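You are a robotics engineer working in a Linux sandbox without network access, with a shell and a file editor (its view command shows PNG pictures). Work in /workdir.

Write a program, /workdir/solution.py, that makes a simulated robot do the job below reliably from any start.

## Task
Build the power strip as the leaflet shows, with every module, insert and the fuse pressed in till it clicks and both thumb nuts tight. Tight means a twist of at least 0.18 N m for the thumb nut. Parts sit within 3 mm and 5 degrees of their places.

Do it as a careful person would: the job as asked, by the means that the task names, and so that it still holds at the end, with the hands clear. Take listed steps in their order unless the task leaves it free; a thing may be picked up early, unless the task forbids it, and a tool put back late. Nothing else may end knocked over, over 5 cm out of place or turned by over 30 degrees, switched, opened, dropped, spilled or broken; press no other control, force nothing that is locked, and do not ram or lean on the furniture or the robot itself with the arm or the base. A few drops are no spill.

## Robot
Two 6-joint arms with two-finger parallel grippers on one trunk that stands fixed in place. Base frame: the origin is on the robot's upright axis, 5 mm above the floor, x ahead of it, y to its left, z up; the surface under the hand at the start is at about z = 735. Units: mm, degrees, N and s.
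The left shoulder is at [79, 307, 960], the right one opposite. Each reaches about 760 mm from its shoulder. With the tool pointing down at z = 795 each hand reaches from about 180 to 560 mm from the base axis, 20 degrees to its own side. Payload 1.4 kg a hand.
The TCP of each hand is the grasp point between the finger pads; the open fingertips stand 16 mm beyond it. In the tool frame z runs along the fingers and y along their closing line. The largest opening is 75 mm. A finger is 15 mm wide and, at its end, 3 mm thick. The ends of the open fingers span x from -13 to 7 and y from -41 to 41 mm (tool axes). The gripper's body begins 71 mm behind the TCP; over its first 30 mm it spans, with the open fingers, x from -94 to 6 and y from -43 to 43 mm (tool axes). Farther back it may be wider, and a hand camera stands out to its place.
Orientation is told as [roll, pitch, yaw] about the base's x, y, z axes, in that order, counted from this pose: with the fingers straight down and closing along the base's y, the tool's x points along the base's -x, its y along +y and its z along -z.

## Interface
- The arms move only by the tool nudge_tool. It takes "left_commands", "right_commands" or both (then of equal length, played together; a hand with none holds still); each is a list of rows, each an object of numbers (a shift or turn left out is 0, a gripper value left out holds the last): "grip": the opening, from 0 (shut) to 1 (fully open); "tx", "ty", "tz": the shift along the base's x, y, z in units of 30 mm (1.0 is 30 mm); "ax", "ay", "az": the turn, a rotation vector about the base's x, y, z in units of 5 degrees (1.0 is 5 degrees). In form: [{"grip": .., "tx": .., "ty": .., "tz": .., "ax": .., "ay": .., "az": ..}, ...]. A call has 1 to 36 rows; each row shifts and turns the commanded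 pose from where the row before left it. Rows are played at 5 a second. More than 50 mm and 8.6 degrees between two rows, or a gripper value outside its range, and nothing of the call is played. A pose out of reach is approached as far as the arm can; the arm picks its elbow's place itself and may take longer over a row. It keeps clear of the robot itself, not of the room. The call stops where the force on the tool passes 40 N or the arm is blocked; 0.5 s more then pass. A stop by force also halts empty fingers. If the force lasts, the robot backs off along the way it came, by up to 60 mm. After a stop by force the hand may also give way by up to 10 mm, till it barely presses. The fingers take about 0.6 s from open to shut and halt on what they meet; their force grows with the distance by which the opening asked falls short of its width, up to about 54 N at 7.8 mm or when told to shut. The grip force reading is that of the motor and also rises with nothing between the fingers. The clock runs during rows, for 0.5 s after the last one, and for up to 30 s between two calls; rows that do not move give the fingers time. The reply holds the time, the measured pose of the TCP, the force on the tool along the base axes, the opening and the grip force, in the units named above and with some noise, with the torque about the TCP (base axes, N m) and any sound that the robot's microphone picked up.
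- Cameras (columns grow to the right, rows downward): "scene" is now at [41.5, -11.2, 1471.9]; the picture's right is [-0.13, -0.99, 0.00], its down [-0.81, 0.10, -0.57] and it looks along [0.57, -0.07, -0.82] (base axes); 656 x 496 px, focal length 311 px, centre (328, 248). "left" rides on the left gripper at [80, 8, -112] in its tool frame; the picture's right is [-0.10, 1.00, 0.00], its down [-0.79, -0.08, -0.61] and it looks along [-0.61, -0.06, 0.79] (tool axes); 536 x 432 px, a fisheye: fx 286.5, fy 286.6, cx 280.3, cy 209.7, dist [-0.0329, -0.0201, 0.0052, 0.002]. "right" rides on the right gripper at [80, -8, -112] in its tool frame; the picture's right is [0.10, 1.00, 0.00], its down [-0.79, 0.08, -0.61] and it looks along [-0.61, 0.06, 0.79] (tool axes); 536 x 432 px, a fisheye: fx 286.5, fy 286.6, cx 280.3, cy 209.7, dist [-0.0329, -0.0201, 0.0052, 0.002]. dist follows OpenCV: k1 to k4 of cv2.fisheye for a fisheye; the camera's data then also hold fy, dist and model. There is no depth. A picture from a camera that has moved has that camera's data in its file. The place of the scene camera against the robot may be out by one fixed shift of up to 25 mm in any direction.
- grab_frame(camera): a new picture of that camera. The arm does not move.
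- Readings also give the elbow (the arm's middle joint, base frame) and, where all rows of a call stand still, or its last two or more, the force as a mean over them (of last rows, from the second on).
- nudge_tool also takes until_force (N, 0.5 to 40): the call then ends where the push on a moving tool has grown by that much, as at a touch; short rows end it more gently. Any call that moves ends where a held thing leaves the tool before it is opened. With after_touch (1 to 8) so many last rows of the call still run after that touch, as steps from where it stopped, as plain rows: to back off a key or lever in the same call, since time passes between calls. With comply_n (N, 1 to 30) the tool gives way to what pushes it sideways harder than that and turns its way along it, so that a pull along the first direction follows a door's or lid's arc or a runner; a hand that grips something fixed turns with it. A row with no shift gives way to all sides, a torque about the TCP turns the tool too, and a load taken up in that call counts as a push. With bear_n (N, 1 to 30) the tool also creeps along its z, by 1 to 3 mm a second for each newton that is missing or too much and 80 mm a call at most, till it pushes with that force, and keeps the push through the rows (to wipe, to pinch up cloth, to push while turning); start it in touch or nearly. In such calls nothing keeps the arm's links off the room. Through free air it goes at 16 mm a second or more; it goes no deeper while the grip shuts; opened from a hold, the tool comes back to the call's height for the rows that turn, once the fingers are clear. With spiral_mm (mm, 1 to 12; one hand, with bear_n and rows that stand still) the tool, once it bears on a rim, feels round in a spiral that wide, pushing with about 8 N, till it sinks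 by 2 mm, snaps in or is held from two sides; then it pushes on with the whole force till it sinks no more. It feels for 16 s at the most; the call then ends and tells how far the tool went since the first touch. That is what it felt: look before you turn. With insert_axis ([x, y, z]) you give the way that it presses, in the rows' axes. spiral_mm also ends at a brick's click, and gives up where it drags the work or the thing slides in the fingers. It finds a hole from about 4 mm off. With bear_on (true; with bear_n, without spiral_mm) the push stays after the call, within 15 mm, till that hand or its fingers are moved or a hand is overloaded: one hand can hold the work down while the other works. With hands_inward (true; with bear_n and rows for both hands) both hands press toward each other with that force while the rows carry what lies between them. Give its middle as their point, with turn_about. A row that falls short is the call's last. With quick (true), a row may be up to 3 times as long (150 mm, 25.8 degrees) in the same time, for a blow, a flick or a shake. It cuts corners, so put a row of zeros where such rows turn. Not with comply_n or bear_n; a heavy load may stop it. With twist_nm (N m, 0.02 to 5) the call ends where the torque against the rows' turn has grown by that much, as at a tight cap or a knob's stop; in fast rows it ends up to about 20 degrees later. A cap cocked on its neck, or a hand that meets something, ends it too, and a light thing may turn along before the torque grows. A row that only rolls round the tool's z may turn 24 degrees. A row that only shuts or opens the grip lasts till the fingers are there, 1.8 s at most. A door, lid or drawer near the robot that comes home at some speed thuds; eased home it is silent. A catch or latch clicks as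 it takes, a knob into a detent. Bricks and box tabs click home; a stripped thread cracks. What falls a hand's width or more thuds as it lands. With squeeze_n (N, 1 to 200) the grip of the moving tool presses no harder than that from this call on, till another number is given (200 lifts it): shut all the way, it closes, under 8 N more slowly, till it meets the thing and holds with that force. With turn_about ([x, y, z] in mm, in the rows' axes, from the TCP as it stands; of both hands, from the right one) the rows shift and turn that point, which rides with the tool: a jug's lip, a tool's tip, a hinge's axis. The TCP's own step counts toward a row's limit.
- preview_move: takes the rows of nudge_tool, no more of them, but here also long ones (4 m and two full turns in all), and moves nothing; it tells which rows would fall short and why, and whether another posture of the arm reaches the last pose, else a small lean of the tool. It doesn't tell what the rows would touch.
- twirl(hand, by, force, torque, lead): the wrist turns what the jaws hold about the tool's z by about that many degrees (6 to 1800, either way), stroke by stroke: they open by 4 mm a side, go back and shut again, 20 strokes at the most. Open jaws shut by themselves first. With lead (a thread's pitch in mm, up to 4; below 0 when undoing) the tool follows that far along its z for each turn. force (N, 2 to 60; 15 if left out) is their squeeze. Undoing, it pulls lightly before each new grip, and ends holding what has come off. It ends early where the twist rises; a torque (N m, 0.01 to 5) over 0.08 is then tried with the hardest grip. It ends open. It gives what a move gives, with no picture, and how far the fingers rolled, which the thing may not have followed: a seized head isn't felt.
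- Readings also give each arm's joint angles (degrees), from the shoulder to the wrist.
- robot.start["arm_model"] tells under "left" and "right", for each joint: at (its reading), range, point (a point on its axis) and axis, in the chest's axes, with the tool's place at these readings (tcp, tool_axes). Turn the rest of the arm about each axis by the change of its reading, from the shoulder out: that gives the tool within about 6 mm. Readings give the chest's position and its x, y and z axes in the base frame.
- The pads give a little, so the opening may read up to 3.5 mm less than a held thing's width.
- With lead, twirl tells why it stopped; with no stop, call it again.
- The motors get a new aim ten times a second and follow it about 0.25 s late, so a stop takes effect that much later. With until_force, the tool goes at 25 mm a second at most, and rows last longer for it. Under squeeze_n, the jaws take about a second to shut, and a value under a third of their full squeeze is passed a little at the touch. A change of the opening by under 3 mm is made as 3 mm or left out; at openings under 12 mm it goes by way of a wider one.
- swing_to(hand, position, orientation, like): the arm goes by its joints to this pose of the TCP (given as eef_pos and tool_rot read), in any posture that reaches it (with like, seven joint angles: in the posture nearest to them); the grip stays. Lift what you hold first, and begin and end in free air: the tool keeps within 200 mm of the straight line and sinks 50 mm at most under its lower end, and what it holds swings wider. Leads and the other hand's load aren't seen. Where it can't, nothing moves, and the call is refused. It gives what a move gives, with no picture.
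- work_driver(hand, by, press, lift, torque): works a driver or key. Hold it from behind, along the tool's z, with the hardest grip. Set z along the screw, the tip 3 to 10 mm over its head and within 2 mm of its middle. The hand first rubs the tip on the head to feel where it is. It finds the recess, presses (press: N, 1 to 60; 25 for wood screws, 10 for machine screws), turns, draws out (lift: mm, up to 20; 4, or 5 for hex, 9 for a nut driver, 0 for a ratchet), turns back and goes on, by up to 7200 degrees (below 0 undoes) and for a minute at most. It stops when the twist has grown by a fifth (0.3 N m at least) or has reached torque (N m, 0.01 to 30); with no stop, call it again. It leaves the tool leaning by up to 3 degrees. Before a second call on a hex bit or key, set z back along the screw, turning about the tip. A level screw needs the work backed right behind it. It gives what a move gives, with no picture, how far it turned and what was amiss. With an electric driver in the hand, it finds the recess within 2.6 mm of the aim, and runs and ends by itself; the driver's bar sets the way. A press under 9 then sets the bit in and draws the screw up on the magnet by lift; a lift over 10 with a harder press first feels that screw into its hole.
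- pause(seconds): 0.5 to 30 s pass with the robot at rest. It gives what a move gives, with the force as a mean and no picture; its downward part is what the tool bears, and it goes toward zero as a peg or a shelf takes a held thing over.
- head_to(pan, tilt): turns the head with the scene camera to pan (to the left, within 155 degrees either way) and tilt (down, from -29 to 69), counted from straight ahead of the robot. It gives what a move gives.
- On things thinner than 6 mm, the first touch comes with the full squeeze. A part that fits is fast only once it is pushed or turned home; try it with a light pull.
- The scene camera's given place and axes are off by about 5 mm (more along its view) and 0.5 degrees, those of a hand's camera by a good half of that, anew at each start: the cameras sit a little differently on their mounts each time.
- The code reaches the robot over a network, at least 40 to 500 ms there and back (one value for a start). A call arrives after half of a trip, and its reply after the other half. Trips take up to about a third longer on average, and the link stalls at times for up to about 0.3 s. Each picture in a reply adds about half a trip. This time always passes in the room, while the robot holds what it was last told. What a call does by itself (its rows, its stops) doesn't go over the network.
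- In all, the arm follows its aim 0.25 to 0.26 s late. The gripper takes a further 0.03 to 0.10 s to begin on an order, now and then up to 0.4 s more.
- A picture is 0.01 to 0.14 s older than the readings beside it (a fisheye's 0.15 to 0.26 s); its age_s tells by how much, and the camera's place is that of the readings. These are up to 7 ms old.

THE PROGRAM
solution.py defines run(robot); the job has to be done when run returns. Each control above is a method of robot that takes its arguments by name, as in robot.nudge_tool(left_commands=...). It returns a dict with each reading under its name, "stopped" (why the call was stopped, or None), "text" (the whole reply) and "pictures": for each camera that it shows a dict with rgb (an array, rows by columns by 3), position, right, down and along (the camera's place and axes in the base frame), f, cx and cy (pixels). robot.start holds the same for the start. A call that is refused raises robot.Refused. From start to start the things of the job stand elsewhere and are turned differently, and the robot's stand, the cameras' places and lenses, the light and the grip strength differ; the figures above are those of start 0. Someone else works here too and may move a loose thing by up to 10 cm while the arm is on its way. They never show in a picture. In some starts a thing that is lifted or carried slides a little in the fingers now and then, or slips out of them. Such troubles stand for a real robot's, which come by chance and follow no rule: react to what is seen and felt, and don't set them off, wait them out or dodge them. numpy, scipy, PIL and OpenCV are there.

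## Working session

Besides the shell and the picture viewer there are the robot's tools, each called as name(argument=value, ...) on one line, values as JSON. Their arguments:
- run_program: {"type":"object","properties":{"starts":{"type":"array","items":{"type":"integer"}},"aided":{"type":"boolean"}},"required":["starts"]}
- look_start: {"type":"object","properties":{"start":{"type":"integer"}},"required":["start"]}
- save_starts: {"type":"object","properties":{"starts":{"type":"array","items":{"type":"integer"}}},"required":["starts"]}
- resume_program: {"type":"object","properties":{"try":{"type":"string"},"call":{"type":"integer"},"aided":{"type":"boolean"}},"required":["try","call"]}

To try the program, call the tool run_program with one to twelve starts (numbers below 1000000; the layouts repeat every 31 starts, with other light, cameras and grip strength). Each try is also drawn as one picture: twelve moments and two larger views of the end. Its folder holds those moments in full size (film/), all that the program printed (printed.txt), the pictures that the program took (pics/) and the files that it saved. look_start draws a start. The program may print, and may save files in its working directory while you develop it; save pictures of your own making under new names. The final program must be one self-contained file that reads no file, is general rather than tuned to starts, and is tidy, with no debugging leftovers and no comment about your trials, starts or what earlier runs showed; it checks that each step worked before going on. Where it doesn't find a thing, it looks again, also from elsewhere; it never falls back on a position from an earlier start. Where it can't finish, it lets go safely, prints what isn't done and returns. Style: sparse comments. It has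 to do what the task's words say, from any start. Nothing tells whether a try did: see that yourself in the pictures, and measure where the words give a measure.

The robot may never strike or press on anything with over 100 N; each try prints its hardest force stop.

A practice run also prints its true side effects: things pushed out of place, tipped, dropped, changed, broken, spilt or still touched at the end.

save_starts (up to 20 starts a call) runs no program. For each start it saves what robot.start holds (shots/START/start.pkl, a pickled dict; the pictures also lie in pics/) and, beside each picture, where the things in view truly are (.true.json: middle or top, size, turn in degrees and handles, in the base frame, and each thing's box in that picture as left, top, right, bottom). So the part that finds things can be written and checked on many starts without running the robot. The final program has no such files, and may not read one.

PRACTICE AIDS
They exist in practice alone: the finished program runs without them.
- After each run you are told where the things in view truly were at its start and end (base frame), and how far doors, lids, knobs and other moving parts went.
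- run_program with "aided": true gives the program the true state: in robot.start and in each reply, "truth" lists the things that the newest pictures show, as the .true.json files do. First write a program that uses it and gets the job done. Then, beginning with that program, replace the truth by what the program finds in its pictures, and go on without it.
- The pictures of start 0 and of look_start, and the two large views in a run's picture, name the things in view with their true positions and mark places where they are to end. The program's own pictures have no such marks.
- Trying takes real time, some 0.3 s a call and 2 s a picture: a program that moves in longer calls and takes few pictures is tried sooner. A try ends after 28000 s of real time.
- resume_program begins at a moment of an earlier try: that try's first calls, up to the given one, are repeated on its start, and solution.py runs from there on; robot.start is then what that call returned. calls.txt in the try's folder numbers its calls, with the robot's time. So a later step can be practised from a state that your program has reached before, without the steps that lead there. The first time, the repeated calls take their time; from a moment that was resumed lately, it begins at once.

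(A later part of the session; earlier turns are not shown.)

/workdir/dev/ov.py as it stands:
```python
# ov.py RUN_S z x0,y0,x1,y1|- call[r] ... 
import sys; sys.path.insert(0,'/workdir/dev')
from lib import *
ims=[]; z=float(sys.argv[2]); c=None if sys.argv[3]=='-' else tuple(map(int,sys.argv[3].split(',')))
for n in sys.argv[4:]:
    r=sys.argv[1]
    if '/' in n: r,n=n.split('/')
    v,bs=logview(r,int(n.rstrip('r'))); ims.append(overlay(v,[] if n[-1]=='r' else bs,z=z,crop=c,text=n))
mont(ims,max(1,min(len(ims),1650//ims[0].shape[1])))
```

```bash
cd /workdir && cat src/j_scout.py; cat dev/inject.py; cat dev/lg.py
```

```text
# ---------------------------------------------------------------- surveying the table

KIT = {"cover": 1, "fuse module": 1, "white module": 2, "red module": 1, "charger": 1, "data module": 1,
       "end block": 2, "fuse": 1, "blue insert": 1, "yellow insert": 1, "nut": 2}


class Scout(Rig):
    """Finds the channel, the parts and what else lies about, and finds them again when they have moved."""

    def survey(self):
        belief = self.belief
        search = self.find_channel()
        leaflet = search.leaflet(belief.pose(self.channel)).pose
        belief.put(Part("leaflet"), None, raised(leaflet, belief.table - leaflet[2, 3]), 3 * LYING)
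        belief.measure(search.view, belief.parts[-1], 0.5)
        for arm in self.arms:
            self.calibrate(arm)
        searches = [self.overview()]
        belief.measure(searches[0].view, self.channel, 0.6)
        for kind, count in KIT.items():
            with contextlib.suppress(Trouble):
                while len(self.known(kind)) < count:
                    self.seek(kind, searches)
        belief.orient(searches[0].view)
        bare, strange, shown = np.any([search.ground() for search in searches], axis=0)
        unfit = ~bare & (strange | ~shown)
        feet = [apply(body.pose, body.bounds() * np.array([1, 0, 0]))[:, :2] for body in belief.bodies()]
        sides = ConvexHull(np.concatenate(feet)).equations
        among = (GRID[..., :2] @ sides[:, :2].T + sides[:, 2]).max(-1) < 15    # only between the parts is there table for sure
        self.ground[:] = np.where(among & ~opened(unfit, 7), Relief.BARE, Relief.VOID)
        self.ground[opened(unfit & ~opened(unfit, 110), 12)] = Relief.CLUTTER

    def known(self, kind):
        return [part for part in self.belief.parts if part.kind == kind]

    def clutter(self, place, radius):
        """The cells so near a place that are taken to hold something that isn't part of the kit."""
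        return (self.ground == Relief.CLUTTER) & (norm(GRID[..., :2] - place[:2], axis=-1) < radius)

    def overview(self, pan=0):
        for arm in self.arms:
            self.park(arm)
        self.robot.head_to(pan=pan, tilt=55)
        return Search(self.belief, self.picture())

    def find_channel(self):
        belief = self.belief
        for pan in (0, 20, -20):
            search = self.overview(pan)
            for lead in search.leads("channel"):
                fit = search.identify("channel", lead, np.eye(4))
                belief.put(self.channel, None, resting("channel", 1, fit.pose, belief.table), 5 * LYING)
                if fit.colour > 0.3 and belief.measure(search.view, self.channel, 0.65).good:
                    return search
                belief.forget(self.channel)
        raise Trouble("the channel isn't in sight")

    def check_channel(self):
        """Follows the channel if it has been moved."""
        belief, search = self.belief, self.overview()
        if not belief.measure(search.view, self.channel, 0.6).good:
            body, others = belief.assembly(self.channel)
            poses = [shift(x, y, 0) @ body.pose @ turn(2, yaw)
                     for x in (-80, 0, 80) for y in (-80, 0, 80) for yaw in range(-30, 31, 3)]
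            fit = search.best_fit(body, others, poses, 45)
            if fit.share > 0.55:
                belief.put(self.channel, None, resting("channel", 1, fit.pose, belief.table), LYING)

    def calibrate(self, arm):
        """Learns an arm's flaws by looking at the whole channel, then at its nearer half, from several sides."""
        tried, found = [], 0
        for attempt in range(16):
            channel = self.belief.pose(self.channel)
            along = np.linspace(-190 if found < 3 else 0, 190, 7) * np.sign(channel[1, 0]) * arm.side
            with contextlib.suppress(Trouble):
                view = self.peer(apply(channel, np.outer(along, [1, 0, 0])), 330 - 15 * found, tried, [arm], OPEN - 8 * found)
                self.belief.measure(view, Part("fingers", np.eye(4), arm), 0.7)
                if self.belief.anchor(view, self.channel, 0.72).good:
                    found += 1
                    if found < 3:
                        self.belief.review(view, self.channel)
                elif (attempt - found) % 3 == 1:
                    self.check_channel()
            if found == 7:
                return
        if found < 4:
            raise Trouble(f"the {arm.name} hand doesn't see the channel")

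    def peer(self, points, distance, tried, arms=None, gap=OPEN, directions=(-UP,)):
        """Takes a picture of some points with the hand that has the best view."""
        ways = [(*self.viewpoint(arm, points, distance, tried, directions), arm) for arm in arms or self.arms]
        tool, cost, arm = min(ways, key=lambda way: way[1] + 0.5 * (way[2] in self.parked))
        if cost == np.inf:
            raise Trouble(f"no hand can look at {np.round(np.mean(points, axis=0))}")
        tried.append(tool)
        self.travel(arm, tool, gap=gap, rest=4)
        return self.picture(arm)

    def guesses(self, kind, searches):
        """Where a part may be: at the leads from the head's camera, on the long parts if it fell, or else anywhere."""
        for pan in (0, 25, -25):
            scene = searches[0] if searches and not searches[0].view.arm and not pan else self.overview(pan)
            leads = scene.leads(kind, 4 if pan else 6)
            seen = [any(search.view.arm and norm(search.view.eye[:2] - lead[:2]) < 100 for search in searches) for lead in leads]
            yield from leads[np.argsort(seen, kind="stable")][:2 if pan else 4]
            for part in (self.channel, *self.known("cover")) if kind in self.fallen and not pan else ():
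                yield from (np.r_[apply(self.belief.pose(part), [x, 0, 0])[:2], 90] for x in range(-150, 151, 75))
        middle = self.belief.pose(self.channel)[1, 3] / 2
        yield from ((x, middle + y, 90) for y in range(-550, 551, 220) for x in (240, 450, 660))

    def lookouts(self, kind, searches):
        """Where to look for a part: twice where it was last had or glimpsed, once at each guess."""
        def trace():
            if kind in self.traces:
                yield from [np.r_[self.traces[kind][:2], 90]] * 2
                self.traces.pop(kind, None)

        yield from trace()
        for guess in self.guesses(kind, searches):
            yield guess
            yield from trace()

    def seek(self, kind, searches):
        """Looks about till it has found one more part of a kind."""
        count, tried = len(self.known(kind)), []
        for x, y, yaw, *_ in self.lookouts(kind, searches):
            spine = np.outer(np.linspace(-0.5, 0.5, 7), [extent(kind)[0], 0, 0])
            points = apply(shift(x, y, self.belief.table + 15) @ turn(2, yaw), spine)
            with contextlib.suppress(Trouble):
                view = self.peer(points, 310 if kind == "cover" else 250, tried)
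                self.belief.anchor(view, self.channel)
                searches.append(self.notice(view, kind, np.array([x, y, yaw, 0])))
                for part in self.known(kind)[count:] if kind in self.fallen else ():
                    self.inspect(part)
            if len(self.known(kind)) > count:
                return
            del tried[:-1]
        self.fallen.add(kind)
        raise Trouble(f"the {kind} isn't to be found")

    def notice(self, view, wanted, hunch):
        """Takes note of the missing parts that a view shows.

        The wanted kind is also tried at a hunch, and on all its faces; but any box would pass for a lying module."""
        belief, search = self.belief, Search(self.belief, view)
        for kind, count in KIT.items():
            for lead in [*search.leads(kind, 3), *[hunch] * (kind == wanted)] if len(self.known(kind)) < count else ():
                if len(self.known(kind)) == count or norm(np.r_[lead[:2], belief.table] - view.eye) > 400:
                    continue
                ways = rests(kind, belief.scale)
                fit = search.identify(kind, lead, ways.pop(int(extent(kind).argmax() == 2)))
                may_lie = kind not in MODULES or kind in self.fallen and self.clutter(lead, 12).sum() < 30
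                if kind == wanted and fit.share < 0.85 and may_lie:
                    rivals = [search.identify(kind, lead, rest) for rest in ways]
                    fit = max([fit] + [rival for rival in rivals if rival.share > fit.share + 0.08], key=lambda fit: fit.merit)
                if search.convinces(kind, fit, 0.77 if kind == wanted else 0.82):
                    part = Part(kind, unsure=fit.pose[2, 2] < 0.9 or kind in self.fallen, fallen=kind in self.fallen)
                    belief.put(part, None, resting(kind, belief.scale, fit.pose, belief.table), LYING)
                    belief.measure(view, part, 0.6)
                    self.traces.pop(kind, None)
                elif kind == wanted and fit.count > 20 and search.convinces(kind, fit, 0.62):
                    self.traces[kind] = fit.pose[:3, 3]
        if wanted in self.fallen and len(self.known(wanted)) < KIT[wanted]:
            fit = search.rummage(wanted, hunch)
            if fit.count > 1.4 * extent(wanted).min() and search.convinces(wanted, fit, 0.78):
                belief.put(Part(wanted, unsure=True, fallen=True), None, fit.pose, LEANING)
                belief.measure(view, belief.parts[-1], 0.6)
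            elif fit.colour > 0.5:
                self.traces[wanted] = fit.pose[:3, 3]
        return search

    def lose(self, part):
        pose = self.belief.pose(part)
        if part.carrier or pose[2, 2] < 0.9 or pose[2, 3] > self.belief.table + 4:
            self.fallen.add(part.kind)
        self.traces[part.kind] = pose[:3, 3]
        self.belief.forget(part)

    def confirm(self, view, part):
        """Makes sure that a loose part lies as it is thought to, or else forgets it; unless the view hides it."""
        belief = self.belief
        belief.anchor(view, self.channel)
        fit = belief.verify(view, part)
        amiss = fit.expected and not fit.good
        if amiss and part.fallen:
            belief.put(part, None, belief.pose(part), LEANING)
        part.unsure &= part.kind != "cover" and belief.review(view, part) < 4
        if amiss and not belief.verify(view, part).good:
            self.lose(part)
            raise Trouble(f"the {part.kind} isn't where it should be")

    def inspect(self, part):
        """Looks at a part from its ends till it is clear which way round it lies."""
        tried, pose = [], self.belief.pose(part)
        axis = pose[:3, 2 if abs(pose[2, 2]) < 0.9 else 0]
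        directions = unit([axis - 1.1 * UP, -axis - 1.1 * UP])
        try:
            while part.unsure and len(tried) < 3:
                self.confirm(self.peer([middle_of(part.kind, self.belief.scale, pose)], 200, tried, directions=directions), part)
                directions = unit([-np.sign(tried[-1][:3, :3] @ SIGHT @ axis) * axis - 1.1 * UP])
        finally:
            part.unsure = False


# practice only: opens the fingers during a carry, to exercise the recovery
RNG=np.random.default_rng(); DROP=[]; BUDGET=[0]
_cross=Rig.cross
def cross(self,arm,goal,**o):
    if self.load(arm) and BUDGET[0] and sys._getframe(2).f_code.co_name in('insert','put_down') and (sys._getframe(2).f_code.co_name=='insert' or RNG.random()<.5): DROP.append(1); BUDGET[0]=0
    return _cross(self,arm,goal,**o)
Rig.cross=cross
class Dropper:
    def __init__(s,r): s.r=r
    def __getattr__(s,k): return getattr(s.r,k)
    def nudge_tool(s,**kw):
        if not DROP: return s.r.nudge_tool(**kw)
        DROP.clear(); key=[k for k in kw if k.endswith('_commands')][0]; rows=kw[key]; k=RNG.integers(min(28,max(1,len(rows)-3)))
        rows=rows[:k+3]; rows[k]['grip']=1.0
        out=dict(s.r.nudge_tool(**{key:rows+[{},{'grip':0.0},{},{},{}]})); out['stopped']=f'stopped in row {k}: INJECTED left the tool'; return out
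def run(robot):
    job=begin(Dropper(robot),Assembly)
    try:
        survey(job)
        Assembly.tighten=lambda s,seat:None
        for seat in job.seats:
            BUDGET[0]=RNG.random()<(.4 if seat.kind in MODULES else .75)
            try: job.persist(job.install,seat,ATTEMPTS)
            except Trouble:
                log('FAILED',seat.kind); checkpoint(job,'failed')
                if seat.kind in MODULES+('cover','nut','end block'): break
                job.recover()
            checkpoint(job,seat.kind)
    except Exception: log(traceback.format_exc())
    flush_view(); log('END',ROBOT.n,'%.0fs'%(time.time()-T0),'undone',[s.kind for s in job.seats if not s.done])
LIMIT=4200
# lg.py RUN[_S] [from [to]] : compact log (env V=1: with all views)
import sys,glob,re,os
r=sys.argv[1]; d=glob.glob(f'/workdir/runs/{int(r.split("_")[0]):03d}_start{r.split("_")[1] if "_" in r else "*"}')[0]
lo,hi=(list(map(int,sys.argv[2:4]))+[0,10**9][len(sys.argv[2:4]):]); n=0; out=''; V=os.environ.get('V')
for l in open(d+'/log.txt'):
    l=l.strip(); m=re.match(r'(?:see |== CHECKPOINT |!call |TROUBLE )?(\d+) ',l); n=int(m[1]) if m else n
    if not lo<=n<=hi or re.match(r'[~^]+$',l) or re.search(r"\{'stops so far': '[^']*'\}",l): continue
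    if re.search(r'(draw_channel|lift) \(\d+\)$',l): continue
    if l.startswith('see'):
        if 'fingers' in l: continue
        m=re.search(r'(\S+) (\d+) \[(.*)\]',l)
        if not V and 'BAD' not in l and float(m[1])>.74 and max(abs(float(x)) for x in m[3].split())<2.5: continue
        l=re.sub(r'see (\d+) (\w\w\w)[a-z ]*',r'@\1 \2 ',l); l=re.sub(r' \[(-?0\.[0-3] ?){3}\]','',l)
    l=re.sub(r'^\d+ settle \((\d)\) \[(\S+ \S+ \S+) .*',r's\1[\2]',l); l=re.sub(r'^(\d+) lower \(\d+\) ',r'\1L',l); l=re.sub(r'^\d+ press \(\d+\) (F\d+) ',r'\1',l)
    l=re.sub(r'^\d+ spin \(\d+\) ','t',l); l=re.sub(r'^s0\[.*','',l)
    l=re.sub(r"!call \d+ nudge_tool \{'heard': '(\w+)'.*",r'*\1*',l); l=re.sub(r'^\d+ take \(\d+\) (gap \S+) inhand \[(\S+) \S+ (\S+) \S+ (\S+).*',r'\1 [\2 \3 \4]',l)
    if l.startswith('!call') and 'stopped' in l: continue
    l=re.sub(r'(; the commanded| \(the readings| cpu \d).*','',l).replace(' module','').replace('CHECKPOINT ','')
    l=l.replace('-0.0','0').replace(' 0.0',' 0').replace('[0.0','[0'); l=re.sub(r'(?<![\d])0\.','.',l); l=re.sub(r'(\d\d\d)\.\d',r'\1',l); l=re.sub(r'(\d)\.0\b',r'\1',l)
    out+=('\n' if ' take ' in l and 'at [' in l or l.startswith(('==','File','Trace','TROUBLE')) else ' ')+l[:260]
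print(out)
```

```bash
cd /workdir && export OMP_NUM_THREADS=1 && python dev/lg.py 067_230 | cut -c1-220 | head -120
```

```text
 @6 cha .93 152 [-3.3 -.4 -2.5] @6 lea .81 163 [5.5 2.5 -21.5] @9 cha .75 553 [31.4 26.5 2.1] @12 cha .92 1139 [-1.2 -4.4 -.2] @18 cha .95 446 [3.7 -.4 -1.2] @32 cha .96 822 [7.7 9.8 5.5] @41 cha .97 475 [-1 1.4 3.3] 55 
== 74 survey 251s
74 take fuse left at [411 202 743] w 44.6 lean 0 -> -.3 [485 167 750] final 6.5 @77 fus .26 41 BAD @77 fus .26 41 BAD
TROUBLE 77 the fuse isn't where it should be 77 recover 84 seek fuse @86 cha .94 979 [.8 -2.5 -1.1]
94 take fuse left at [277 -301 743] w 44.6 lean 42 -> 41.7 [485 167 750] final 10.7 s1[-.3 1.1 -.7] gap 43.7 [-5.4 -2.7 -.1]
TROUBLE 106 the left arm stopped short: stopped in row 10: INJECTED left the tool 106 recover 113 seek fuse @118 fus .70 65 @120 fus .41 80 BAD @120 fus .44 76 BAD
TROUBLE 120 the fuse isn't where it should be @126 cha .72 64 [.3 -1.5 .5] @132 cha .74 328 [1.9 -1.6 -1] @134 fus .68 44 @136 fus .41 33 BAD @136 fus .46 40 BAD
TROUBLE 136 the fuse isn't where it should be @138 fus .62 39 @140 fus .53 45 BAD @140 fus .56 51 BAD
TROUBLE 140 the fuse isn't where it should be @142 fus .66 44 @144 fus .62 30 BAD @144 fus .67 27 BAD
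TROUBLE 144 the fuse isn't where it should be @164 fus .70 41 @166 fus .36 28 BAD @166 fus .70 54 [-8.8 9.5 -3.5]
166 take fuse right at [427 -41.9 771] w 46.6 lean 14.5 -> 12 [431 -234 765] stage 19.6 @169 fus .68 52 BAD @169 fus .75 63 [0 -7.8 3.4] s1[-.7 -.3 0] gap 46.1 [-.6 -.3 -.1] @175 fus .68 78 BAD s1[-1.2 -.4 -1.5] @182 fus
182 take fuse right at [436 -246 763] w 44.6 lean -8.4 -> 0 [435 -208 766] stage 18.2 @184 fus .62 127 BAD @184 fus .68 147 [-.1 0 -.4] @184 fus .68 147
TROUBLE 184 the fuse lies otherwise than planned 184 recover
191 take fuse right at [443 -253 764] w 46.6 lean -5.6 -> -6 [431 -234 765] stage 19.2 @194 fus .62 78 BAD @194 fus .65 69 [-2.1 -13 4.1] s2[.2 .1 -.9] gap 45.8 [.4 -.9 -.1] @201 fus .80 106 [.1 5.8 -9.7] s1[-1 -3 -1.7] 
210 take fuse right at [429 -236 759] w 44.6 lean -3.1 -> 6 [435 -208 766] stage 18.2 @213 fus .53 111 BAD @213 fus .64 135 [-.2 -3.7 -1.7] s1[-.1 -.9 -1.1] gap 45.8 [-.8 -1.1 -.2] @219 fus .45 93 BAD s1[-.2 -1 -1.1] @22
226 take fuse right at [403 -191 760] w 44.6 lean -1.2 -> 0 [431 -234 766] stage 18.2 @228 fus .65 81 BAD s1[-.4 .9 -.2] gap 45.6 [-1.7 -.7 -.2] @234 fus .70 86 [0 -.7 -.1] s1[-.5 .5 -1] @241 fus .69 86 [.5 -1.5 -1.5]
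241 take fuse right at [427 -232 766] w 44.6 lean -36 -> 54 [320 160 743] stage 13.1 @243 fus .72 59 [-1.2 .7 1.2] s2[-.7 .8 .2] gap 45.6 [-.1 -.9 0] @251 fus .67 56 [-.1 -.5 1.9] s1[-2.1 -.8 -1.6] @258 fus .63 173 BAD @
260 take fuse left at [321 165 788] w 44.6 lean 7 -> -6 [320 160 779] stage 29.3 @266 fus .57 73 BAD @266 fus .76 84 [-1.8 -6.6 -3.3] s1[-.6 -.2 -.1] gap 45.6 [-.3 -.6 -.3] @272 fus .62 86 BAD s2[-1.2 0 8]
TROUBLE 275 something is in the way of the fuse 275 recover @284 fus .63 87 BAD s2[.8 1.3 8.8]
TROUBLE 287 something is in the way of the fuse 287 recover @296 cha .67 114 [.7 .3 .4] @296 fus .62 85 BAD s2[2.1 1 10.1]
TROUBLE 299 something is in the way of the fuse 299 recover @308 cha .88 91 [-2.5 2.9 .4] @308 fus .55 76 BAD s2[1.4 -.4 10.2]
TROUBLE 311 something is in the way of the fuse FAILED fuse
== 311 failed 1692s END 311 1692s undone [fuse white red white charger data end block end block fuse blue insert yellow insert cover nut nut]
```

```bash
cd /workdir && export OMP_NUM_THREADS=1 && cat dev/oc.py | head -30; python dev/oc.py 67_230 3 130 118 166 169 182 241 258 266 272 && echo ok
```

```text
# oc.py RUN_S z size call[r] ... : crop around the last measured part
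import sys; sys.path.insert(0,'/workdir/dev')
from lib import *
ims=[]; z=float(sys.argv[2]); c=int(sys.argv[3])
for n in sys.argv[4:]:
    r=sys.argv[1]
    if '/' in n: r,n=n.split('/')
    v,bs=logview(r,int(n.rstrip('r'))); m=v.project(apply(bs[0].pose,bs[0].corners())).mean(0); h,w=v.rgb.shape[:2]
    x0=int(np.clip(m[0]-c/2,0,w-c));y0=int(np.clip(m[1]-c/2,0,h-c))
    ims.append(overlay(v,[] if n[-1]=='r' else bs[:1],bs[1:],z=z,crop=(x0,y0,x0+c,y0+c),text=r+'/'+n))
mont(ims,max(1,min(len(ims),1650//ims[0].shape[1])))
ok
```

View /tmp/a.png

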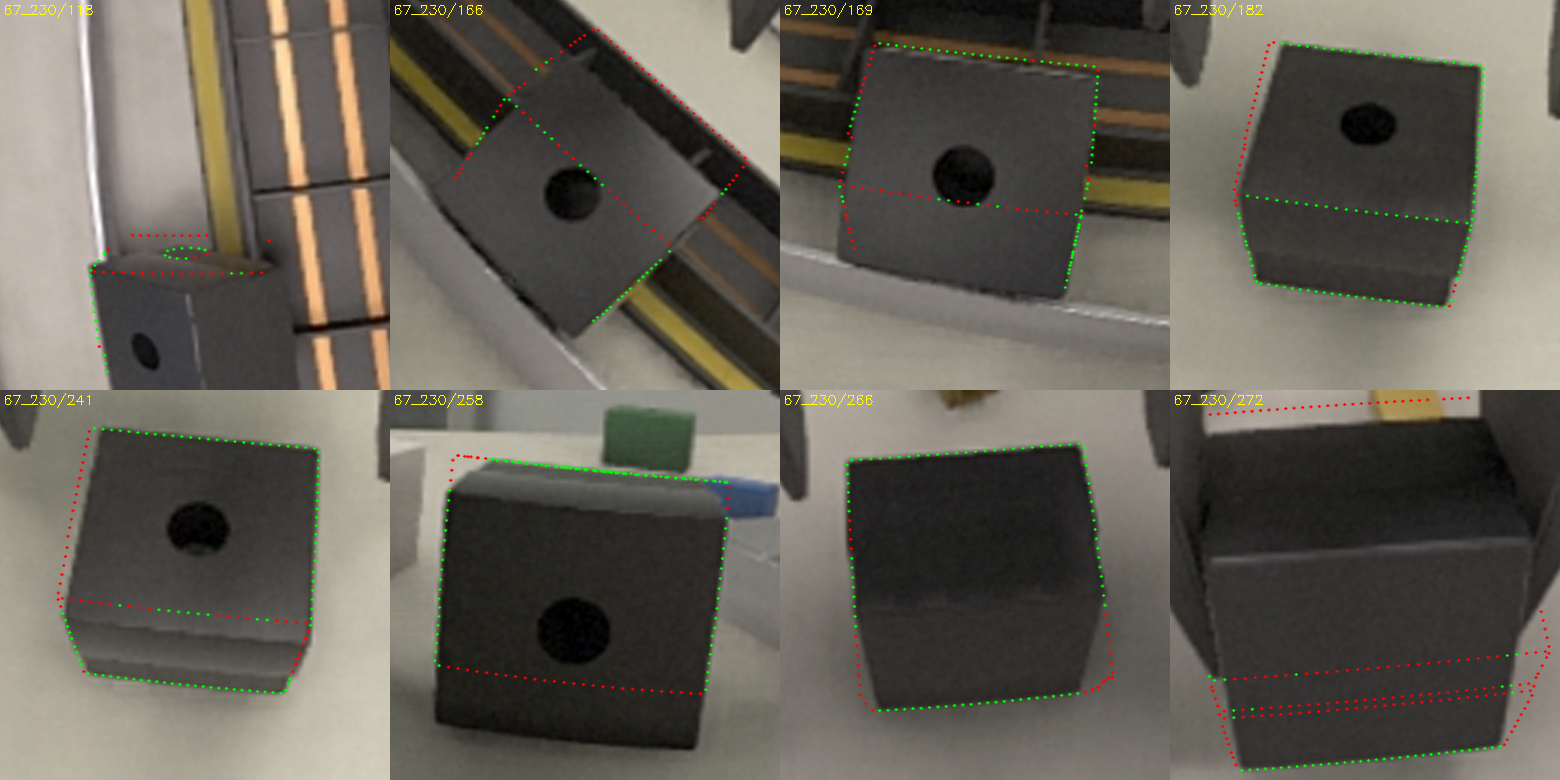

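```bash
cd /workdir && sed -n '/def measure/,$p' src/f_belief.py; sed -n '/def identify/,$p' src/g_find.py
```

```text
    def measure(self, view, part, least, doubts=()):
        """Fits a part where it is expected and, if this share of its edges is there, learns from the fit.

        Unless it fits well, the doubts are added, and stay if they make it fit clearly better."""
        H, (body, others), best = self.expect(view, part), self.assembly(part), None
        ray = np.r_[body.pose[:3, 3] - view.eye, 0, 0, 0] * 0.3 / np.ptp(body.bounds(), axis=0).max()    # sizes are a little off
        plenty, fewest = (0.86, 150) if part.kind == "channel" else (least + 0.1, 15)
        for factor, handicap in ((0, 0), (1, 0.05), (4, 0.08)):
            P = self.P.copy()
            for slots, sigmas in doubts:
                P[slots, slots] += np.diag(sigmas) ** 2 * factor ** 2
            S = H @ P @ H.T + np.diag([0.05] * 3 + [0.02] * 3) ** 2 + np.outer(ray, ray)
            fit = locate(view, body, S, others)
            step = offset(body.pose, fit.pose)
            score = fit.share - handicap - (step @ np.linalg.solve(S, step) > 40)
            if not best or score > best[0]:
                best = score, fit, P, S, step
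            end_on = part.carrier is view.arm and fit.expected < 25    # so few edges would fit almost any tilt
            if score > (least if end_on else plenty) or not doubts or fit.expected < fewest:
                break
        score, fit, P, S, step = best
        fit.good = score >= least
        if fit.good:
            link = P @ H.T
            self.x += link @ np.linalg.solve(S, step)
            P -= link @ np.linalg.solve(np.eye(6) + fit.info @ S, fit.info) @ link.T
            self.P = (P + P.T) / 2
            for each in self.parts:
                each.local, self.x[each.slots] = moved(each.local, self.x[each.slots]), 0
        return fit

    def anchor(self, view, channel, least=0.66):
        """Learns from the channel, even if it has been shoved or the arm is far off. Each part on it blurs the fit."""
        doubts = [(self.slots[view.arm][name], factor * np.array(FLAWS[name][1]))
                  for name, factor in (("zeros", 0.05), ("base", 0.12), ("drift", 4))]
        least -= 0.01 * sum(part.carrier is channel for part in self.parts)
        return self.measure(view, channel, least, [*doubts, (channel.slots, [2, 2, 0, 0, 0, 0.7])])

    def verify(self, view, part):
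        """Learns from a part, even if it has slid a little."""
        lying = [(part.slots, LYING), (self.slots[view.arm]["drift"], [0.7, 0.7, 1.5, 0, 0, 0])]
        return self.measure(view, part, 0.62, {view.arm: [(part.slots, SLIDE)], None: lying}.get(part.carrier, ()))

    def review(self, view, part, again=True):
        """Turns a loose part another way round if it then fits better; gives by how much the best way wins."""
        self.orient(view)
        body, others = self.assembly(part)
        if part.kind in MODULES and not part.unsure and body.pose[:3, 2] @ unit(view.eye - body.pose[:3, 3]) < 0.3:
            return 0    # all sides but its face look alike
        flat, poses = self.flat(part), lookalikes(part.kind, self.scale, body.pose, part.unsure)

        def laid(pose):
            return resting(part.kind, self.scale, pose, self.table) if flat else pose

        fits = [refine(view, body.at(laid(pose)), stiffness([3, 3, 1, 0.3, 0.3, 2]), others, (4, 2)) if flat
                else locate(view, body.at(pose), np.diag(2 * LEANING) ** 2, others) for pose in poses]
        *_, second, best = sorted([Fit(None, 99), *fits], key=lambda fit: fit.merit)
        if best.merit > fits[0].merit + 2 + 0.03 * min(best.expected, 120) and best.share > 0.6:
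            self.put(part, None, laid(best.pose), LYING if flat else LEANING / 2)
            self.measure(view, part, 0.6)
            if again:
                return self.review(view, part, False)
        return best.merit - second.merit


    def identify(self, kind, lead, rest):
        """The best fit of a part that lies near a lead in this way."""
        length, width, _ = extent(kind)
        if length > 100:
            ways = [shift(x, 0, 0) @ turn(2, yaw) for x in (-44, 0, 44) for yaw in (-2, 0, 2)]
        else:
            lopsided = kind == "data module" or kind in ROUND and abs(rest[2, 2]) < 0.9
            ways = turn(2, range(0, 360 if lopsided else 1 if kind in ROUND else 180, 12))
        span = 5 + width / 3 + 12 * (kind in FAINT)
        return self.match(kind, shift(*lead[:2], self.belief.table) @ turn(2, lead[2]) @ ways @ rest, span)

    def rummage(self, kind, place):
        """The best fit of a part that has fallen near a place and may lie askew on other things."""
        belief, view, dark = self.belief, self.view, LOOKS[kind] is DARK
        body, others = Body(SHAPES[kind], None, belief.scale), belief.bodies()
        fellows = [other for other in others if other.solids is body.solids]
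        eye, ray, span = np.r_[place[:2], belief.table + 70], -UP, 45 if kind == "nut" else 33
        if not dark and kind not in FAINT:
            blobs = blur(self.flat(self.likeness(kind) * self.usable * ~self.covered(fellows), 30), 3)
            blobs /= 1 + (norm(GRID[..., :2] - place[:2], axis=-1) / 110) ** 4
            eye, span = view.eye, extent(kind).max() / 2
            ray = unit(GRID.reshape(-1, 3)[blobs.argmax()] + (belief.table + 30) * UP - eye)
        level = np.clip(eye[2] + ray[2] * cast(others, eye, ray[None])[0][0], belief.table + 12, belief.table + 50)
        poses = shift(*(eye + ray * (level + 10 - eye[2]) / ray[2])[:2], level) @ tumbles(kind, belief.scale)
        swept = sorted((sweep(view, body.at(pose), span) for pose in poses), key=lambda found: -found[1])
        swept = [pose for pose, _ in swept if not belief.occupied(kind, pose)][:30] or poses[:1]
        prior = stiffness(2 * LEANING)
        fit, start = max(((refine(view, body.at(pose), prior, others), pose) for pose in swept), key=lambda pair: pair[0].merit)
        for hop in np.random.default_rng(0).normal(0, 0.6 * LEANING, (20, 6)):
            fit = max(fit, refine(view, body.at(moved(fit.pose, hop)), prior, others, anchor=start), key=lambda fit: fit.merit)
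        fit.colour = 0.5 if dark or kind in FAINT else self.colouring(kind, fit.pose, fellows)
        return fit

    def convinces(self, kind, fit, least):
        """Whether a fit has this share of its edges and the right colour, and no other module's face fits there better."""
        corners = apply(fit.pose, Body(SHAPES[kind], None, self.belief.scale).corners())
        gloss = {"cover": 0.12, "fuse module": max(fit.colour - 0.76, 0)}.get(kind, 0)    # mirroring hides some edges
        overturned = {"fuse": 0.15, "white module": 0.45 * (fit.count > 40)}.get(kind, 0) * (fit.pose[2, 2] < 0.1)
        if fit.share < least - gloss or fit.colour < FAINT.get(kind, 0.3) - overturned:
            return False
        for other in set(MODULES) - {kind} if kind in MODULES and fit.pose[2, 2] > 0.9 else ():
            rival = self.match(other, [fit.pose])
            if rival.share - fit.share > 0.1 * (fit.colour - rival.colour) + 0.3 * (1 - rival.count / fit.count):
                return False
        return self.view.shows(self.view.project(corners)).mean() > 0.85 and not self.belief.occupied(kind, fit.pose)

    def colouring(self, kind, pose, others):
        """How much more a part's colour shows inside its outline than just around it."""
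        body = Body(SHAPES[kind][:1 if kind == "fuse" else None], pose, self.belief.scale)
        free, like = self.usable & ~self.covered(others), self.likeness(kind)
        inside = self.covered([body], 1)
        away = ndimage.distance_transform_edt(~inside)
        inner, outer = like[inside & free], like[(away > 2) & (away < 7) & free]
        return inner.sum() / (len(inner) + 1) - outer.sum() / (len(outer) + 1)

    def leaflet(self, channel):
        """The pose of the leaflet, which stands somewhere behind the channel."""
        yaw = wrap(bearing(channel[:3, 0]) + 90, 180) - 90
        poses = [shift(channel[:3, 3]) @ turn(2, yaw) @ shift(x, y, 0) @ turn(2, skew) @ turn(0, LEAFLET_LEAN)
                 for x in (-120, 0, 120) for y in (100, 220) for skew in range(-20, 21, 4)]
        return self.best_fit(Body(SHAPES["leaflet"], None), self.belief.bodies(), poses, 65)

    def ground(self):
        """The cells of the grid that this view shows as bare table, as something unknown, and at all."""
        away = GRID + self.belief.table * UP - self.view.eye
        shown = (self.flat(self.usable, 0) > 0.9) & (norm(away[..., :2], axis=-1) < -1.5 * away[..., 2])
        free = shown & (self.flat(self.covered(self.belief.bodies(), 11), 0) < 0.1)
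        bare = opened((self.flat(self.plain, 0) > 0.5) | ~free, 12)
        return free & bare, free & ~bare, shown
```

```bash
cd /workdir && export OMP_NUM_THREADS=1 && python dev/lg.py 067_224 | cut -c1-330 | tail -32
```

```text
 @6 cha .92 117 [9.8 3.7 4.9] @6 lea .92 172 [.2 3.6 -21.6] @9 cha .81 645 [-6.9 19.8 14.9] @15 cha .90 896 [3.5 -3.1 -1.1] @18 cha .85 981 [1.6 -2.7 -.5] @32 cha .94 790 [-2.1 12.5 0] @36 cha .89 1041 [-6.2 -1.5 3.7] @42 cha .96 435 [-2.5 .5 -.1] 56 seek cover 58 seek fuse 60 seek white 64 seek white @66 cha .81 39 [2.2 2.5 2.1
TROUBLE 70 no hand can look at [812.  70. 757.] 72 seek data survey table 741 scale 929 missing []
== 82 survey 399s
82 take fuse right at [340 -548 741] w 41.8 lean 24 -> 24.2 [531 -31 747] final 7.2 s1[-.2 -.8 -.1] gap 41 [0 -.8 .1]
TROUBLE 91 the right arm stopped short: stopped in row 6: INJECTED left the tool 91 recover 98 seek fuse
105 take fuse right at [514 -354 763] w 33.4 lean 36 -> 36 [464 31.7 763] stage 22.7 s1[.3 -.1 -.6] gap 32.6 [-.8 -.8 .1] s1[-2.2 -1.9 -2.3]
121 take fuse right at [464 32 763] w 41.7 lean -42 -> 48.2 [531 -31.1 747] final 13.8 s2[.5 .3 .8] gap 41 [-.1 0 -.2] s2[-2.4 .9 -1.8] 135L[.8 1.9 10.5] F10[-.1 1.8 8] 139L[-1.1 -.9 12.4] F10[-1.5 -.5 8] F10[-2.2 -1.2 5.1] F13[-2.5 -1.3 4.6] *snap* F16[-3.2 -1.3 1.1] 147 admit (0) 0 [-10.2 -5.7 2] 0
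== 147 fuse 637s
147 take white left at [410 300 741] w 41.7 lean 0 -> 0 [390 30 741] stage 11.7 @152 whi .93 129 [-2.5 .3 -1.3] s2[-.7 .9 .2] gap 40.8 [.7 -.4 -.1] s1[-.6 1 -1.4] @166 whi .95 133 [3.1 -1.2 -1]
166 take white right at [388 33.4 741] w 41.7 lean 12 -> 12.2 [516 -71.5 747] final 6.3 s1[.5 -.6 .1] gap 40.8 [0 -.3 .1] s2[.2 .2 .6] 181L[1 -.1 10] F10[1.2 -1.5 4] *snap* F13[2.9 0 -1.1] 187 admit (0) 0 [-8.1 -4.1 2.7] 1
== 187 white 746s
187 take red right at [398 -464 742] w 41.7 lean 6 -> 6.2 [501 -116 747] final 5.8 s1[-.6 1.1 .2] gap 40.8 [-.3 .2 -.1]
TROUBLE 195 the right arm stopped short: stopped in row 24: INJECTED left the tool 195 recover 202 seek red
206 take red right at [494 -246 753] w 41.7 lean 34.8 -> 54 [390 30 742] stage 16.1 s1[-.3 -.5 -.1] gap 40.8 [-.3 -.5 -.1] s1[-1.7 -2.7 -2.2]
222 take red right at [391 31.7 742] w 41.7 lean 6 -> 6.2 [502 -115 747] final 5.8 s1[-.9 -.4 -.4] gap 40.8 [-2.3 -2.2 -.3] s2[-.4 1.2 .5] 235L[.9 -.6 10.7] F10[-.3 -.3 3.9] *snap* F13[1.2 .3 -.2] 241 admit (0) 0 [-8.3 -4.9 2.6] 0
== 241 red 941s
241 take white right at [216 -354 742] w 43.5 lean -30 -> -30 [390 30 742] stage 13.4 s1[-.1 .3 -.3] gap 43 [-.4 -.4 0]
TROUBLE 249 the right arm stopped short: stopped in row 25: INJECTED left the tool 249 recover 256 seek white @297 whi .34 51 BAD @297 whi .45 35 BAD
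TROUBLE 297 the white isn't where it should be @301 whi .56 53 BAD @301 whi .56 45 BAD
TROUBLE 301 the white isn't where it should be @308 whi .58 57 BAD @308 whi .62 44 [-.4 -11.4 2.2]
308 take white right at [438 -238 753] w 33.3 lean -3.9 -> 0 [401 41.8 764] stage 22.6 @311 whi .82 50 [-4.4 20.1 26.8]
TROUBLE 311 the white lies otherwise than planned 311 recover
318 take white right at [449 -209 752] w 41.7 lean 3.9 -> 0 [404 21.7 763] stage 21.8 @320 cha .89 1320 [1.2 0 -3.2] @320 whi .47 40 BAD @320 whi .68 50 [12 -10.6 1.3] s3[-.1 .4 4.4]
TROUBLE 325 the fingers missed the white 325 recover !call 330 swing_to {'heard': 'thud, thud, thud, thud'}
TROUBLE 330 the right arm stopped short: stopped in row 9 (right hand): the held thing left the tool 330 recover @337 cha .12 15 BAD 337 seek white @339 cha 04 23 BAD @341 cha .36 181 BAD @341 whi .88 119 [2.5 3.7 3.3]
341 take white right at [442 -274 742] w 41.7 lean 0 -> .3 [490 -160 747] final 6.8 @344 cha .38 237 BAD s1[-.6 0 -.6] gap 41 [-.5 -1.1 -.1] @350 cha .29 216 BAD @350 whi .74 132 [0 .6 -.2]
TROUBLE 350 the channel isn't where it should be 350 recover 357 lift (5) STUCK @361 cha .17 23 BAD @363 cha .73 946 @363 whi .14 19 BAD 363 gauge (0) inf @365 cha .71 1016 @365 whi .21 34 BAD 365 gauge (0) inf @367 cha .73 823 [-1 -.5 .3] @367 whi .25 34 BAD 367 gauge (0) inf
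TROUBLE 367 the white doesn't sit in its place 367 recover
374 take white right at [464 -231 752] w 41.7 lean 6 -> 6 [390 30 742] stage 11.4 @377 whi .53 121 BAD @377 whi .53 111 BAD
TROUBLE 377 the white isn't where it should be FAILED white
== 377 failed 2473s END 377 2473s undone [white charger data end block end block fuse blue insert yellow insert cover nut nut]
```

```bash
cd /workdir && export OMP_NUM_THREADS=1 && python dev/lg.py 067_232 | cut -c1-330 | tail -14; python dev/lg.py 067_228 | cut -c1-330 | tail -14;  python dev/lg.py 067_225 | cut -c1-420 | grep -n -A12 "take blue" | head -40; ls runs/067_start232/*.pkl runs/067_start228/*.pkl
```

```text
TROUBLE 527 the yellow insert lies otherwise than planned 527 recover
534 take yellow insert left at [368 229 744] w 14.8 lean 1.4 -> 0 [337 242 747] stage 23 s1[-.2 .7 0] gap 14.3 [-.2 -.6 .2] s1[-.4 .3 -.3]
550 take yellow insert left at [322 218 747] w 14.8 lean -36 -> 54 [340 -250 739] stage 21 s1[-.6 .2 -.5] gap 14.1 [1.3 -.5 .1] s1[.1 .4 -.6]
567 take yellow insert right at [340 -251 739] w 16.8 lean 18 -> 18 [469 -87 771] final 6.5 s2[-.6 1 .5] gap 16.2 [.1 0 -.2] s2[-.3 .7 -.3] 583L[-.7 -.5 15.4] F5[-1 -.4 5.6] 588 gauge (0) 1.8 588 admit (1) 0 [-1.9 1.1 2.1] 0 588 fingertips (0) .6 right 8 594L[-1 -1.7 3] F7[-.9 -1.7 3.3] F10[-.5 -2 3.2] *snap* F13[-.7 -2 2.5] 598
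== 599 yellow insert 2080s
599 take cover left at [365 -10.5 738] w 52.7 lean 0 -> 0 [483 45.4 759] final 7 @603 cov .85 233 [-1.9 -2.3 3.1] s1[-.4 .5 .5] gap 52 [-1 -.7 -.2]
TROUBLE 609 the left arm stopped short: stopped in row 5: INJECTED left the tool 609 recover 616 seek cover @633 cov .87 42 [1.1 4.4 6.9] 635 fingertips (0) inf left 0 635 fingertips (0) inf left 0
TROUBLE 635 no hand can reach the cover 635 recover 642 fingertips (0) inf left 0 642 fingertips (0) inf left 0
TROUBLE 642 no hand can reach the cover 642 recover 644 fingertips (0) inf left 0 644 fingertips (0) inf left 0
TROUBLE 644 no hand can reach the cover 644 recover 646 fingertips (0) inf left 0 646 fingertips (0) inf left 0
TROUBLE 646 no hand can reach the cover 646 recover 648 fingertips (0) inf left 0 648 fingertips (0) inf left 0
TROUBLE 648 no hand can reach the cover 648 recover 650 fingertips (0) inf left 0 650 fingertips (0) inf left 0
TROUBLE 650 no hand can reach the cover FAILED cover
== 650 failed 2433s END 650 2433s undone [cover nut nut]
TROUBLE 684 the left arm stopped short: stopped in row 5: INJECTED left the tool 684 recover 691 seek yellow insert @699 cha .67 533 [1.7 .3 -.4] @703 cha .68 426 [.4 .7 .1]
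703 take yellow insert right at [593 -70 735] w 29.7 lean 24 -> 24 [562 -272 735] stage 19.7 s1[-.2 .4 -1.3] gap 28.9 [-.4 -1.4 0] s1[-1.5 .7 -1] @721 cha .59 205 [0 -.6 -.2]
721 take yellow insert right at [559 -272 735] w 17 lean 48 -> -42 [494 -50.3 761] final 10.8 @724 cha .61 195 [.2 .3 -.4] s2[.7 -.8 -.3] gap 16.3 [3.1 -.4 .6] s2[1 .8 1.9] 736L[-.2 1.1 14.6] F5[.2 1.5 15] 740L[-1.1 -.1 14.1] F5[-2.4 -.4 8.6] F5[-2.4 0 8.2] 746 gauge (0) 4.9 746 admit (1) 4.9 [-5.8 6.3 0] 0 746 fingertips (0) .9
== 756 yellow insert 3054s
756 take cover right at [425 70.7 728] w 53.3 lean 24 -> 24 [495 84.1 749] final 9.5 @758 cov .56 189 BAD @758 cov .56 189 BAD
TROUBLE 758 the cover isn't where it should be 758 recover 765 seek cover
768 take cover left at [414 71.7 728] w 53.3 lean 0 -> .1 [495 84.5 749] final 9.2 s1[-.4 .1 -.8] gap 52.7 [-.2 -1.6 -.2]
TROUBLE 780 the left arm stopped short: stopped in row 2: INJECTED left the tool 780 recover @787 cha .74 145 787 seek cover @790 cha .64 827 [-.8 .9 .4] @790 cov .66 138 [-.6 .3 -.2] @792 cov .75 182 [-1.4 .5 4.1] 792 fingertips (0) inf left 0 792 fingertips (0) inf left 0
TROUBLE 792 no hand can reach the cover 792 recover 799 fingertips (0) inf left 0 799 fingertips (0) inf left 0
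TROUBLE 799 no hand can reach the cover 799 recover 801 fingertips (0) inf left 0 801 fingertips (0) inf left 0
TROUBLE 801 no hand can reach the cover 801 recover 803 fingertips (0) inf left 0 803 fingertips (0) inf left 0
TROUBLE 803 no hand can reach the cover 803 recover 805 fingertips (0) inf left 0 805 fingertips (0) inf left 0
TROUBLE 805 no hand can reach the cover FAILED cover
== 805 failed 3224s END 805 3224s undone [cover nut nut]
27:465 take blue insert right at [298 17.7 739] w 16.9 lean 0 -> 0 [464 -373 739] stage 16.8 s3[.6 .6 -.7] gap 16.2 [.6 -1 .1] s1[-1.8 1.4 -1.8] @485 cha .74 263
28:485 take blue insert right at [462 -374 739] w 16.9 lean 48 -> -42 [464 -163 763] final 11.5 @487 cha .63 115 BAD s1[-.8 0 -1.2] gap 16.2 [-1.1 -.3 -.3]
29-TROUBLE 493 the right arm stopped short: stopped in row 23: INJECTED left the tool 493 recover 500 seek blue insert @504 blu .50 39 BAD
30:508 take blue insert right at [313 -220 760] w 29.6 lean .8 -> 0 [544 -403 740] stage 23.2
31-TROUBLE 511 the blue insert lies otherwise than planned 511 recover
32:518 take blue insert right at [313 -219 759] w 29.6 lean -1.9 -> 0 [544 -403 740] stage 23.5 s1[-1 .2 -.6] gap 28.8 [-.1 -.5 -.2] s1[-1.9 -.4 -1.1] @535 blu 1.00 59 [-.2 -2.5 -1.3] @537 cha .73 46 [-.3 -.5 -.2]
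33:537 take blue insert right at [544 -404 740] w 14.9 lean 12 -> 12 [544 -403 740] stage 20.7 @540 cha .48 41 BAD
34-TROUBLE 540 the blue insert lies otherwise than planned 540 recover
35:547 take blue insert right at [515 -396 740] w 14.9 lean 12 -> 12 [389 -289 740] stage 21.8 @550 cha .60 33 [-.3 -.4 .1] s1[-.3 1 .2] gap 14.3 [-.3 .2 -.2] s1[-.2 -.7 1]
36:563 take blue insert right at [389 -290 740] w 14.9 lean -30 -> 59.5 [465 -163 764] final 17 s1[-.2 -.1 .4] gap 14 [-.5 .4 -.3] @571 cha .71 615 [.3 .5 .4] s2[-.6 .6 .1] @575 cha .68 712 576L[2.8 -3.8 16.9] F5[3.5 -4.7 17.9] 580L[1 -2.4 16.5] F5[3.5 -2.6 18.2] 584L[3.4 -1.7 16.6] F5[3.6 -3.8 17.8] 588L[2 -.2 16.5] F5[3 -1 17.6] 592L[-.2 -1 16.4] F5[3.8 -2.9 17.7] 596L[.4 -1.5 16.4] F5[2.8 -1.3 17.5] s2[-2.5 -1.5 -.3]
37-TROUBLE 688 the blue insert doesn't click 688 recover @697 blu .53 20 BAD 697 gauge (0) inf @699 blu .61 26 [-.7 -.3 .4] 699 gauge (0) -.7 699 admit (4) 0 [-1.8 -4 .2] 180 699 fingertips (0) .1 right 0 706L[-.6 -.8 1.6] F7[-.9 -.8 1.7] F10[-.5 -.8 1.7] F13[-1.3 -1.3 1.5] F16[.9 -.4 1.6] F19[-1.2 -.3 2] F22[.6 .4 2.1] F25[-2.2 -.5 3.4] F28[.5 -1.5 1.7] F31[1.8 -2.8 -1.8]
38-TROUBLE 716 the blue insert doesn't click 716 recover @725 blu .41 16 BAD 725 gauge (0) inf @727 blu .64 26 [-.3 -.8 .4] 727 gauge (0) -.8 727 admit (4) 0 [-1.6 -4.1 .2] 180 727 fingertips (0) .1 right 0 734L[-.4 -1.9 1.5] F7[-.9 -1.8 1.7] F10[-1 -2.2 1.7] F13[-.5 -1.7 1.6] F16[-1.1 -2.4 1.5] F19[-1.4 -1.6 2.3] F22[-1.4 -1.6 1.9] F25[-.9 -2.2 2.8] F28[-1 -4.6 .1] F31[-.1 -4.9 -1.8]
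39-TROUBLE 744 the blue insert doesn't click 744 recover @753 blu .53 20 BAD 753 gauge (0) inf @755 blu .62 26 [-.6 -.5 .4] 755 gauge (0) -.7 755 admit (4) 0 [-1.5 -4.1 .2] 180 755 fingertips (0) .1 right 0 762L[.1 -.8 1.5] F7[.4 -.8 1.4] F10[-.2 -1.1 1.4] F13[-1.3 -1.6 1.3] F16[.5 -.7 1.3] F19[.4 .2 2] F22[-2.4 -.8 2.2] F25[-.1 .1 3] F28[1 -2.1 .4] F31[.2 -3.9 -1.8]
40-TROUBLE 772 the blue insert doesn't click FAILED blue insert
41-== 772 failed 3071s 772 recover
42-== 779 blue insert 3081s @781 cha .62 236 [.2 0 .4]
43-781 take yellow insert left at [623 231 739] w 16.9 lean 36 -> 36 [453 214 739] stage 19.1 @784 cha .62 289 @784 yel 00 0 BAD @784 yel 00 0 BAD
44-TROUBLE 784 the yellow insert isn't where it should be 784 recover 791 seek yellow insert @795 cha .63 125
45-795 take yellow insert left at [715 236 739] w 33.6 lean 48 -> 48 [454 214 739] stage 30.7 s2[-1.2 0 -.8] gap 30.2 [.8 -.6 .4]
46-TROUBLE 805 the left arm stopped short: stopped in row 21: INJECTED left the tool 805 recover 812 seek yellow insert @816 yel .57 28 BAD @816 yel .72 36 [-.6 -.7 0] @816 yel .71 35 816 fingertips (0) .1 left 8 816 fingertips (0) .1 left 8 @819 cha .73 540 @819 yel .59 41 BAD
47-TROUBLE 819 the yellow insert lies otherwise than planned 819 recover
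48-826 take yellow insert left at [518 237 735] w 14.9 lean -1 -> 6 [367 332 740] stage 21.8 @829 yel .70 59 [.4 .5 -.6] s3[-.8 .8 .2] gap 14.3 [-.2 0 .1] @837 yel .94 36 [.2 2.7 0] s1[-.4 .2 -.5]
runs/067_start228/c121.pkl
runs/067_start228/c141.pkl
runs/067_start228/c225.pkl
runs/067_start228/c283.pkl
runs/067_start228/c320.pkl
runs/067_start228/c381.pkl
runs/067_start228/c425.pkl
runs/067_start228/c470.pkl
runs/067_start228/c586.pkl
runs/067_start228/c670.pkl
runs/067_start228/c756.pkl
runs/067_start228/c805.pkl
runs/067_start228/c99.pkl
runs/067_start228/moves.pkl
runs/067_start228/start.pkl
runs/067_start232/c148.pkl
runs/067_start232/c172.pkl
runs/067_start232/c191.pkl
runs/067_start232/c236.pkl
runs/067_start232/c261.pkl
runs/067_start232/c280.pkl
runs/067_start232/c311.pkl
runs/067_start232/c337.pkl
runs/067_start232/c393.pkl
runs/067_start232/c483.pkl
runs/067_start232/c599.pkl
runs/067_start232/c650.pkl
runs/067_start232/c80.pkl
runs/067_start232/moves.pkl
runs/067_start232/start.pkl
```

```bash
cd /workdir && export OMP_NUM_THREADS=1 && python dev/lg.py 067_225 563 690 | cut -c1-2600; python dev/ov.py 67_232 1.5 - 629 633 635 ; cp /tmp/a.png /tmp/b.png;  python dev/ov.py 67_228 1.5 - 790 792; sed -n '/^def state/,/^def /p' dev/lib.py
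```

```text
563 take blue insert right at [389 -290 740] w 14.9 lean -30 -> 59.5 [465 -163 764] final 17 s1[-.2 -.1 .4] gap 14 [-.5 .4 -.3] @571 cha .71 615 [.3 .5 .4] s2[-.6 .6 .1] @575 cha .68 712 576L[2.8 -3.8 16.9] F5[3.5 -4.7 17.9] 580L[1 -2.4 16.5] F5[3.5 -2.6 18.2] 584L[3.4 -1.7 16.6] F5[3.6 -3.8 17.8] 588L[2 -.2 16.5] F5[3 -1 17.6] 592L[-.2 -1 16.4] F5[3.8 -2.9 17.7] 596L[.4 -1.5 16.4] F5[2.8 -1.3 17.5] s2[-2.5 -1.5 -.3] @603 cha .70 719 604L[2.1 -2.8 16.7] F6[2.6 -4 18] 608L[-1 -1 13.5] F6[.6 -2.9 13] 612L[-.2 -3.3 16.4] F6[2.7 -2.3 18.2] 616L[2.5 1.4 16.7] F6[3 -1.4 17.9] 620L[-2.3 -.4 16.7] F6[-.7 -2.7 18] 624L[1.6 -1.2 16.6] F6[3.6 -1.1 18] 628L[.1 1.4 16.8] F6[2 -2.2 18.3] 632L[1.4 -.4 16.6] F6[2.4 -.1 17.9] 636L[-.3 0 16.9] F6[-.7 -2.3 18.2] s2[-2.5 .4 -.9] @643 cha .72 735 644L[-.8 -4.2 17] F7[-.2 -4.7 18.1] 648L[-.7 -.7 13.8] F7[1.8 -.6 12.2] 652L[.6 -.7 16.6] F7[3.2 -1.9 18.4] 656L[.7 .7 17.1] F7[1.3 -2.2 18.5] 660L[-.9 -1.1 16.5] F7[.4 -.3 17.7] 664L[-.1 .8 16.8] F7[-1.5 -3 18.2] 669L[-.3 -.3 5.5] @673 cha .68 754 673 gauge (0) .4 673 admit (1) 0 [-2.7 -4 .2] 180 673 fingertips (0) .1 right 0 679L[-.7 -1.8 1.4] F7[-.8 -2.1 1.5] F10[-.4 -2.1 1.5] F13[-.3 -2 1.5] F16[-.5 -2 1.6] F19[-.2 -1.2 1.7] F22[-.8 -.9 2] F25[-.1 -2.6 1.9] F28[.5 -3.8 -1.2]
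TROUBLE 688 the blue insert doesn't click 688 recover
def state(name):
    import _sol,types
    m=types.ModuleType('built'); m.__dict__.update(_sol.__dict__); sys.modules['built']=m
    r,c=name.split('/'); return pickle.load(open(f'{rundir(r)}/c{c}.pkl','rb'))[0]Traceback (most recent call last):
  File "/workdir/dev/ov.py", line 8, in <module>
    v,bs=logview(r,int(n.rstrip('r'))); ims.append(overlay(v,[] if n[-1]=='r' else bs,z=z,crop=c,text=n))
         ~~~~~~~^^^^^^^^^^^^^^^^^^^^^^
  File "/workdir/dev/lib.py", line 43, in logview
    D=pickle.load(open(f'{rundir(run)}/v/{n}.pkl','rb')); D['pic']['rgb']=cv2.imdecode(D['pic']['rgb'],1); v=View(D['pic']); bs=[]
                  ~~~~^^^^^^^^^^^^^^^^^^^^^^^^^^^^^^^^^
FileNotFoundError: [Errno 2] No such file or directory: '/workdir/runs/067_start232/v/629.pkl'
```

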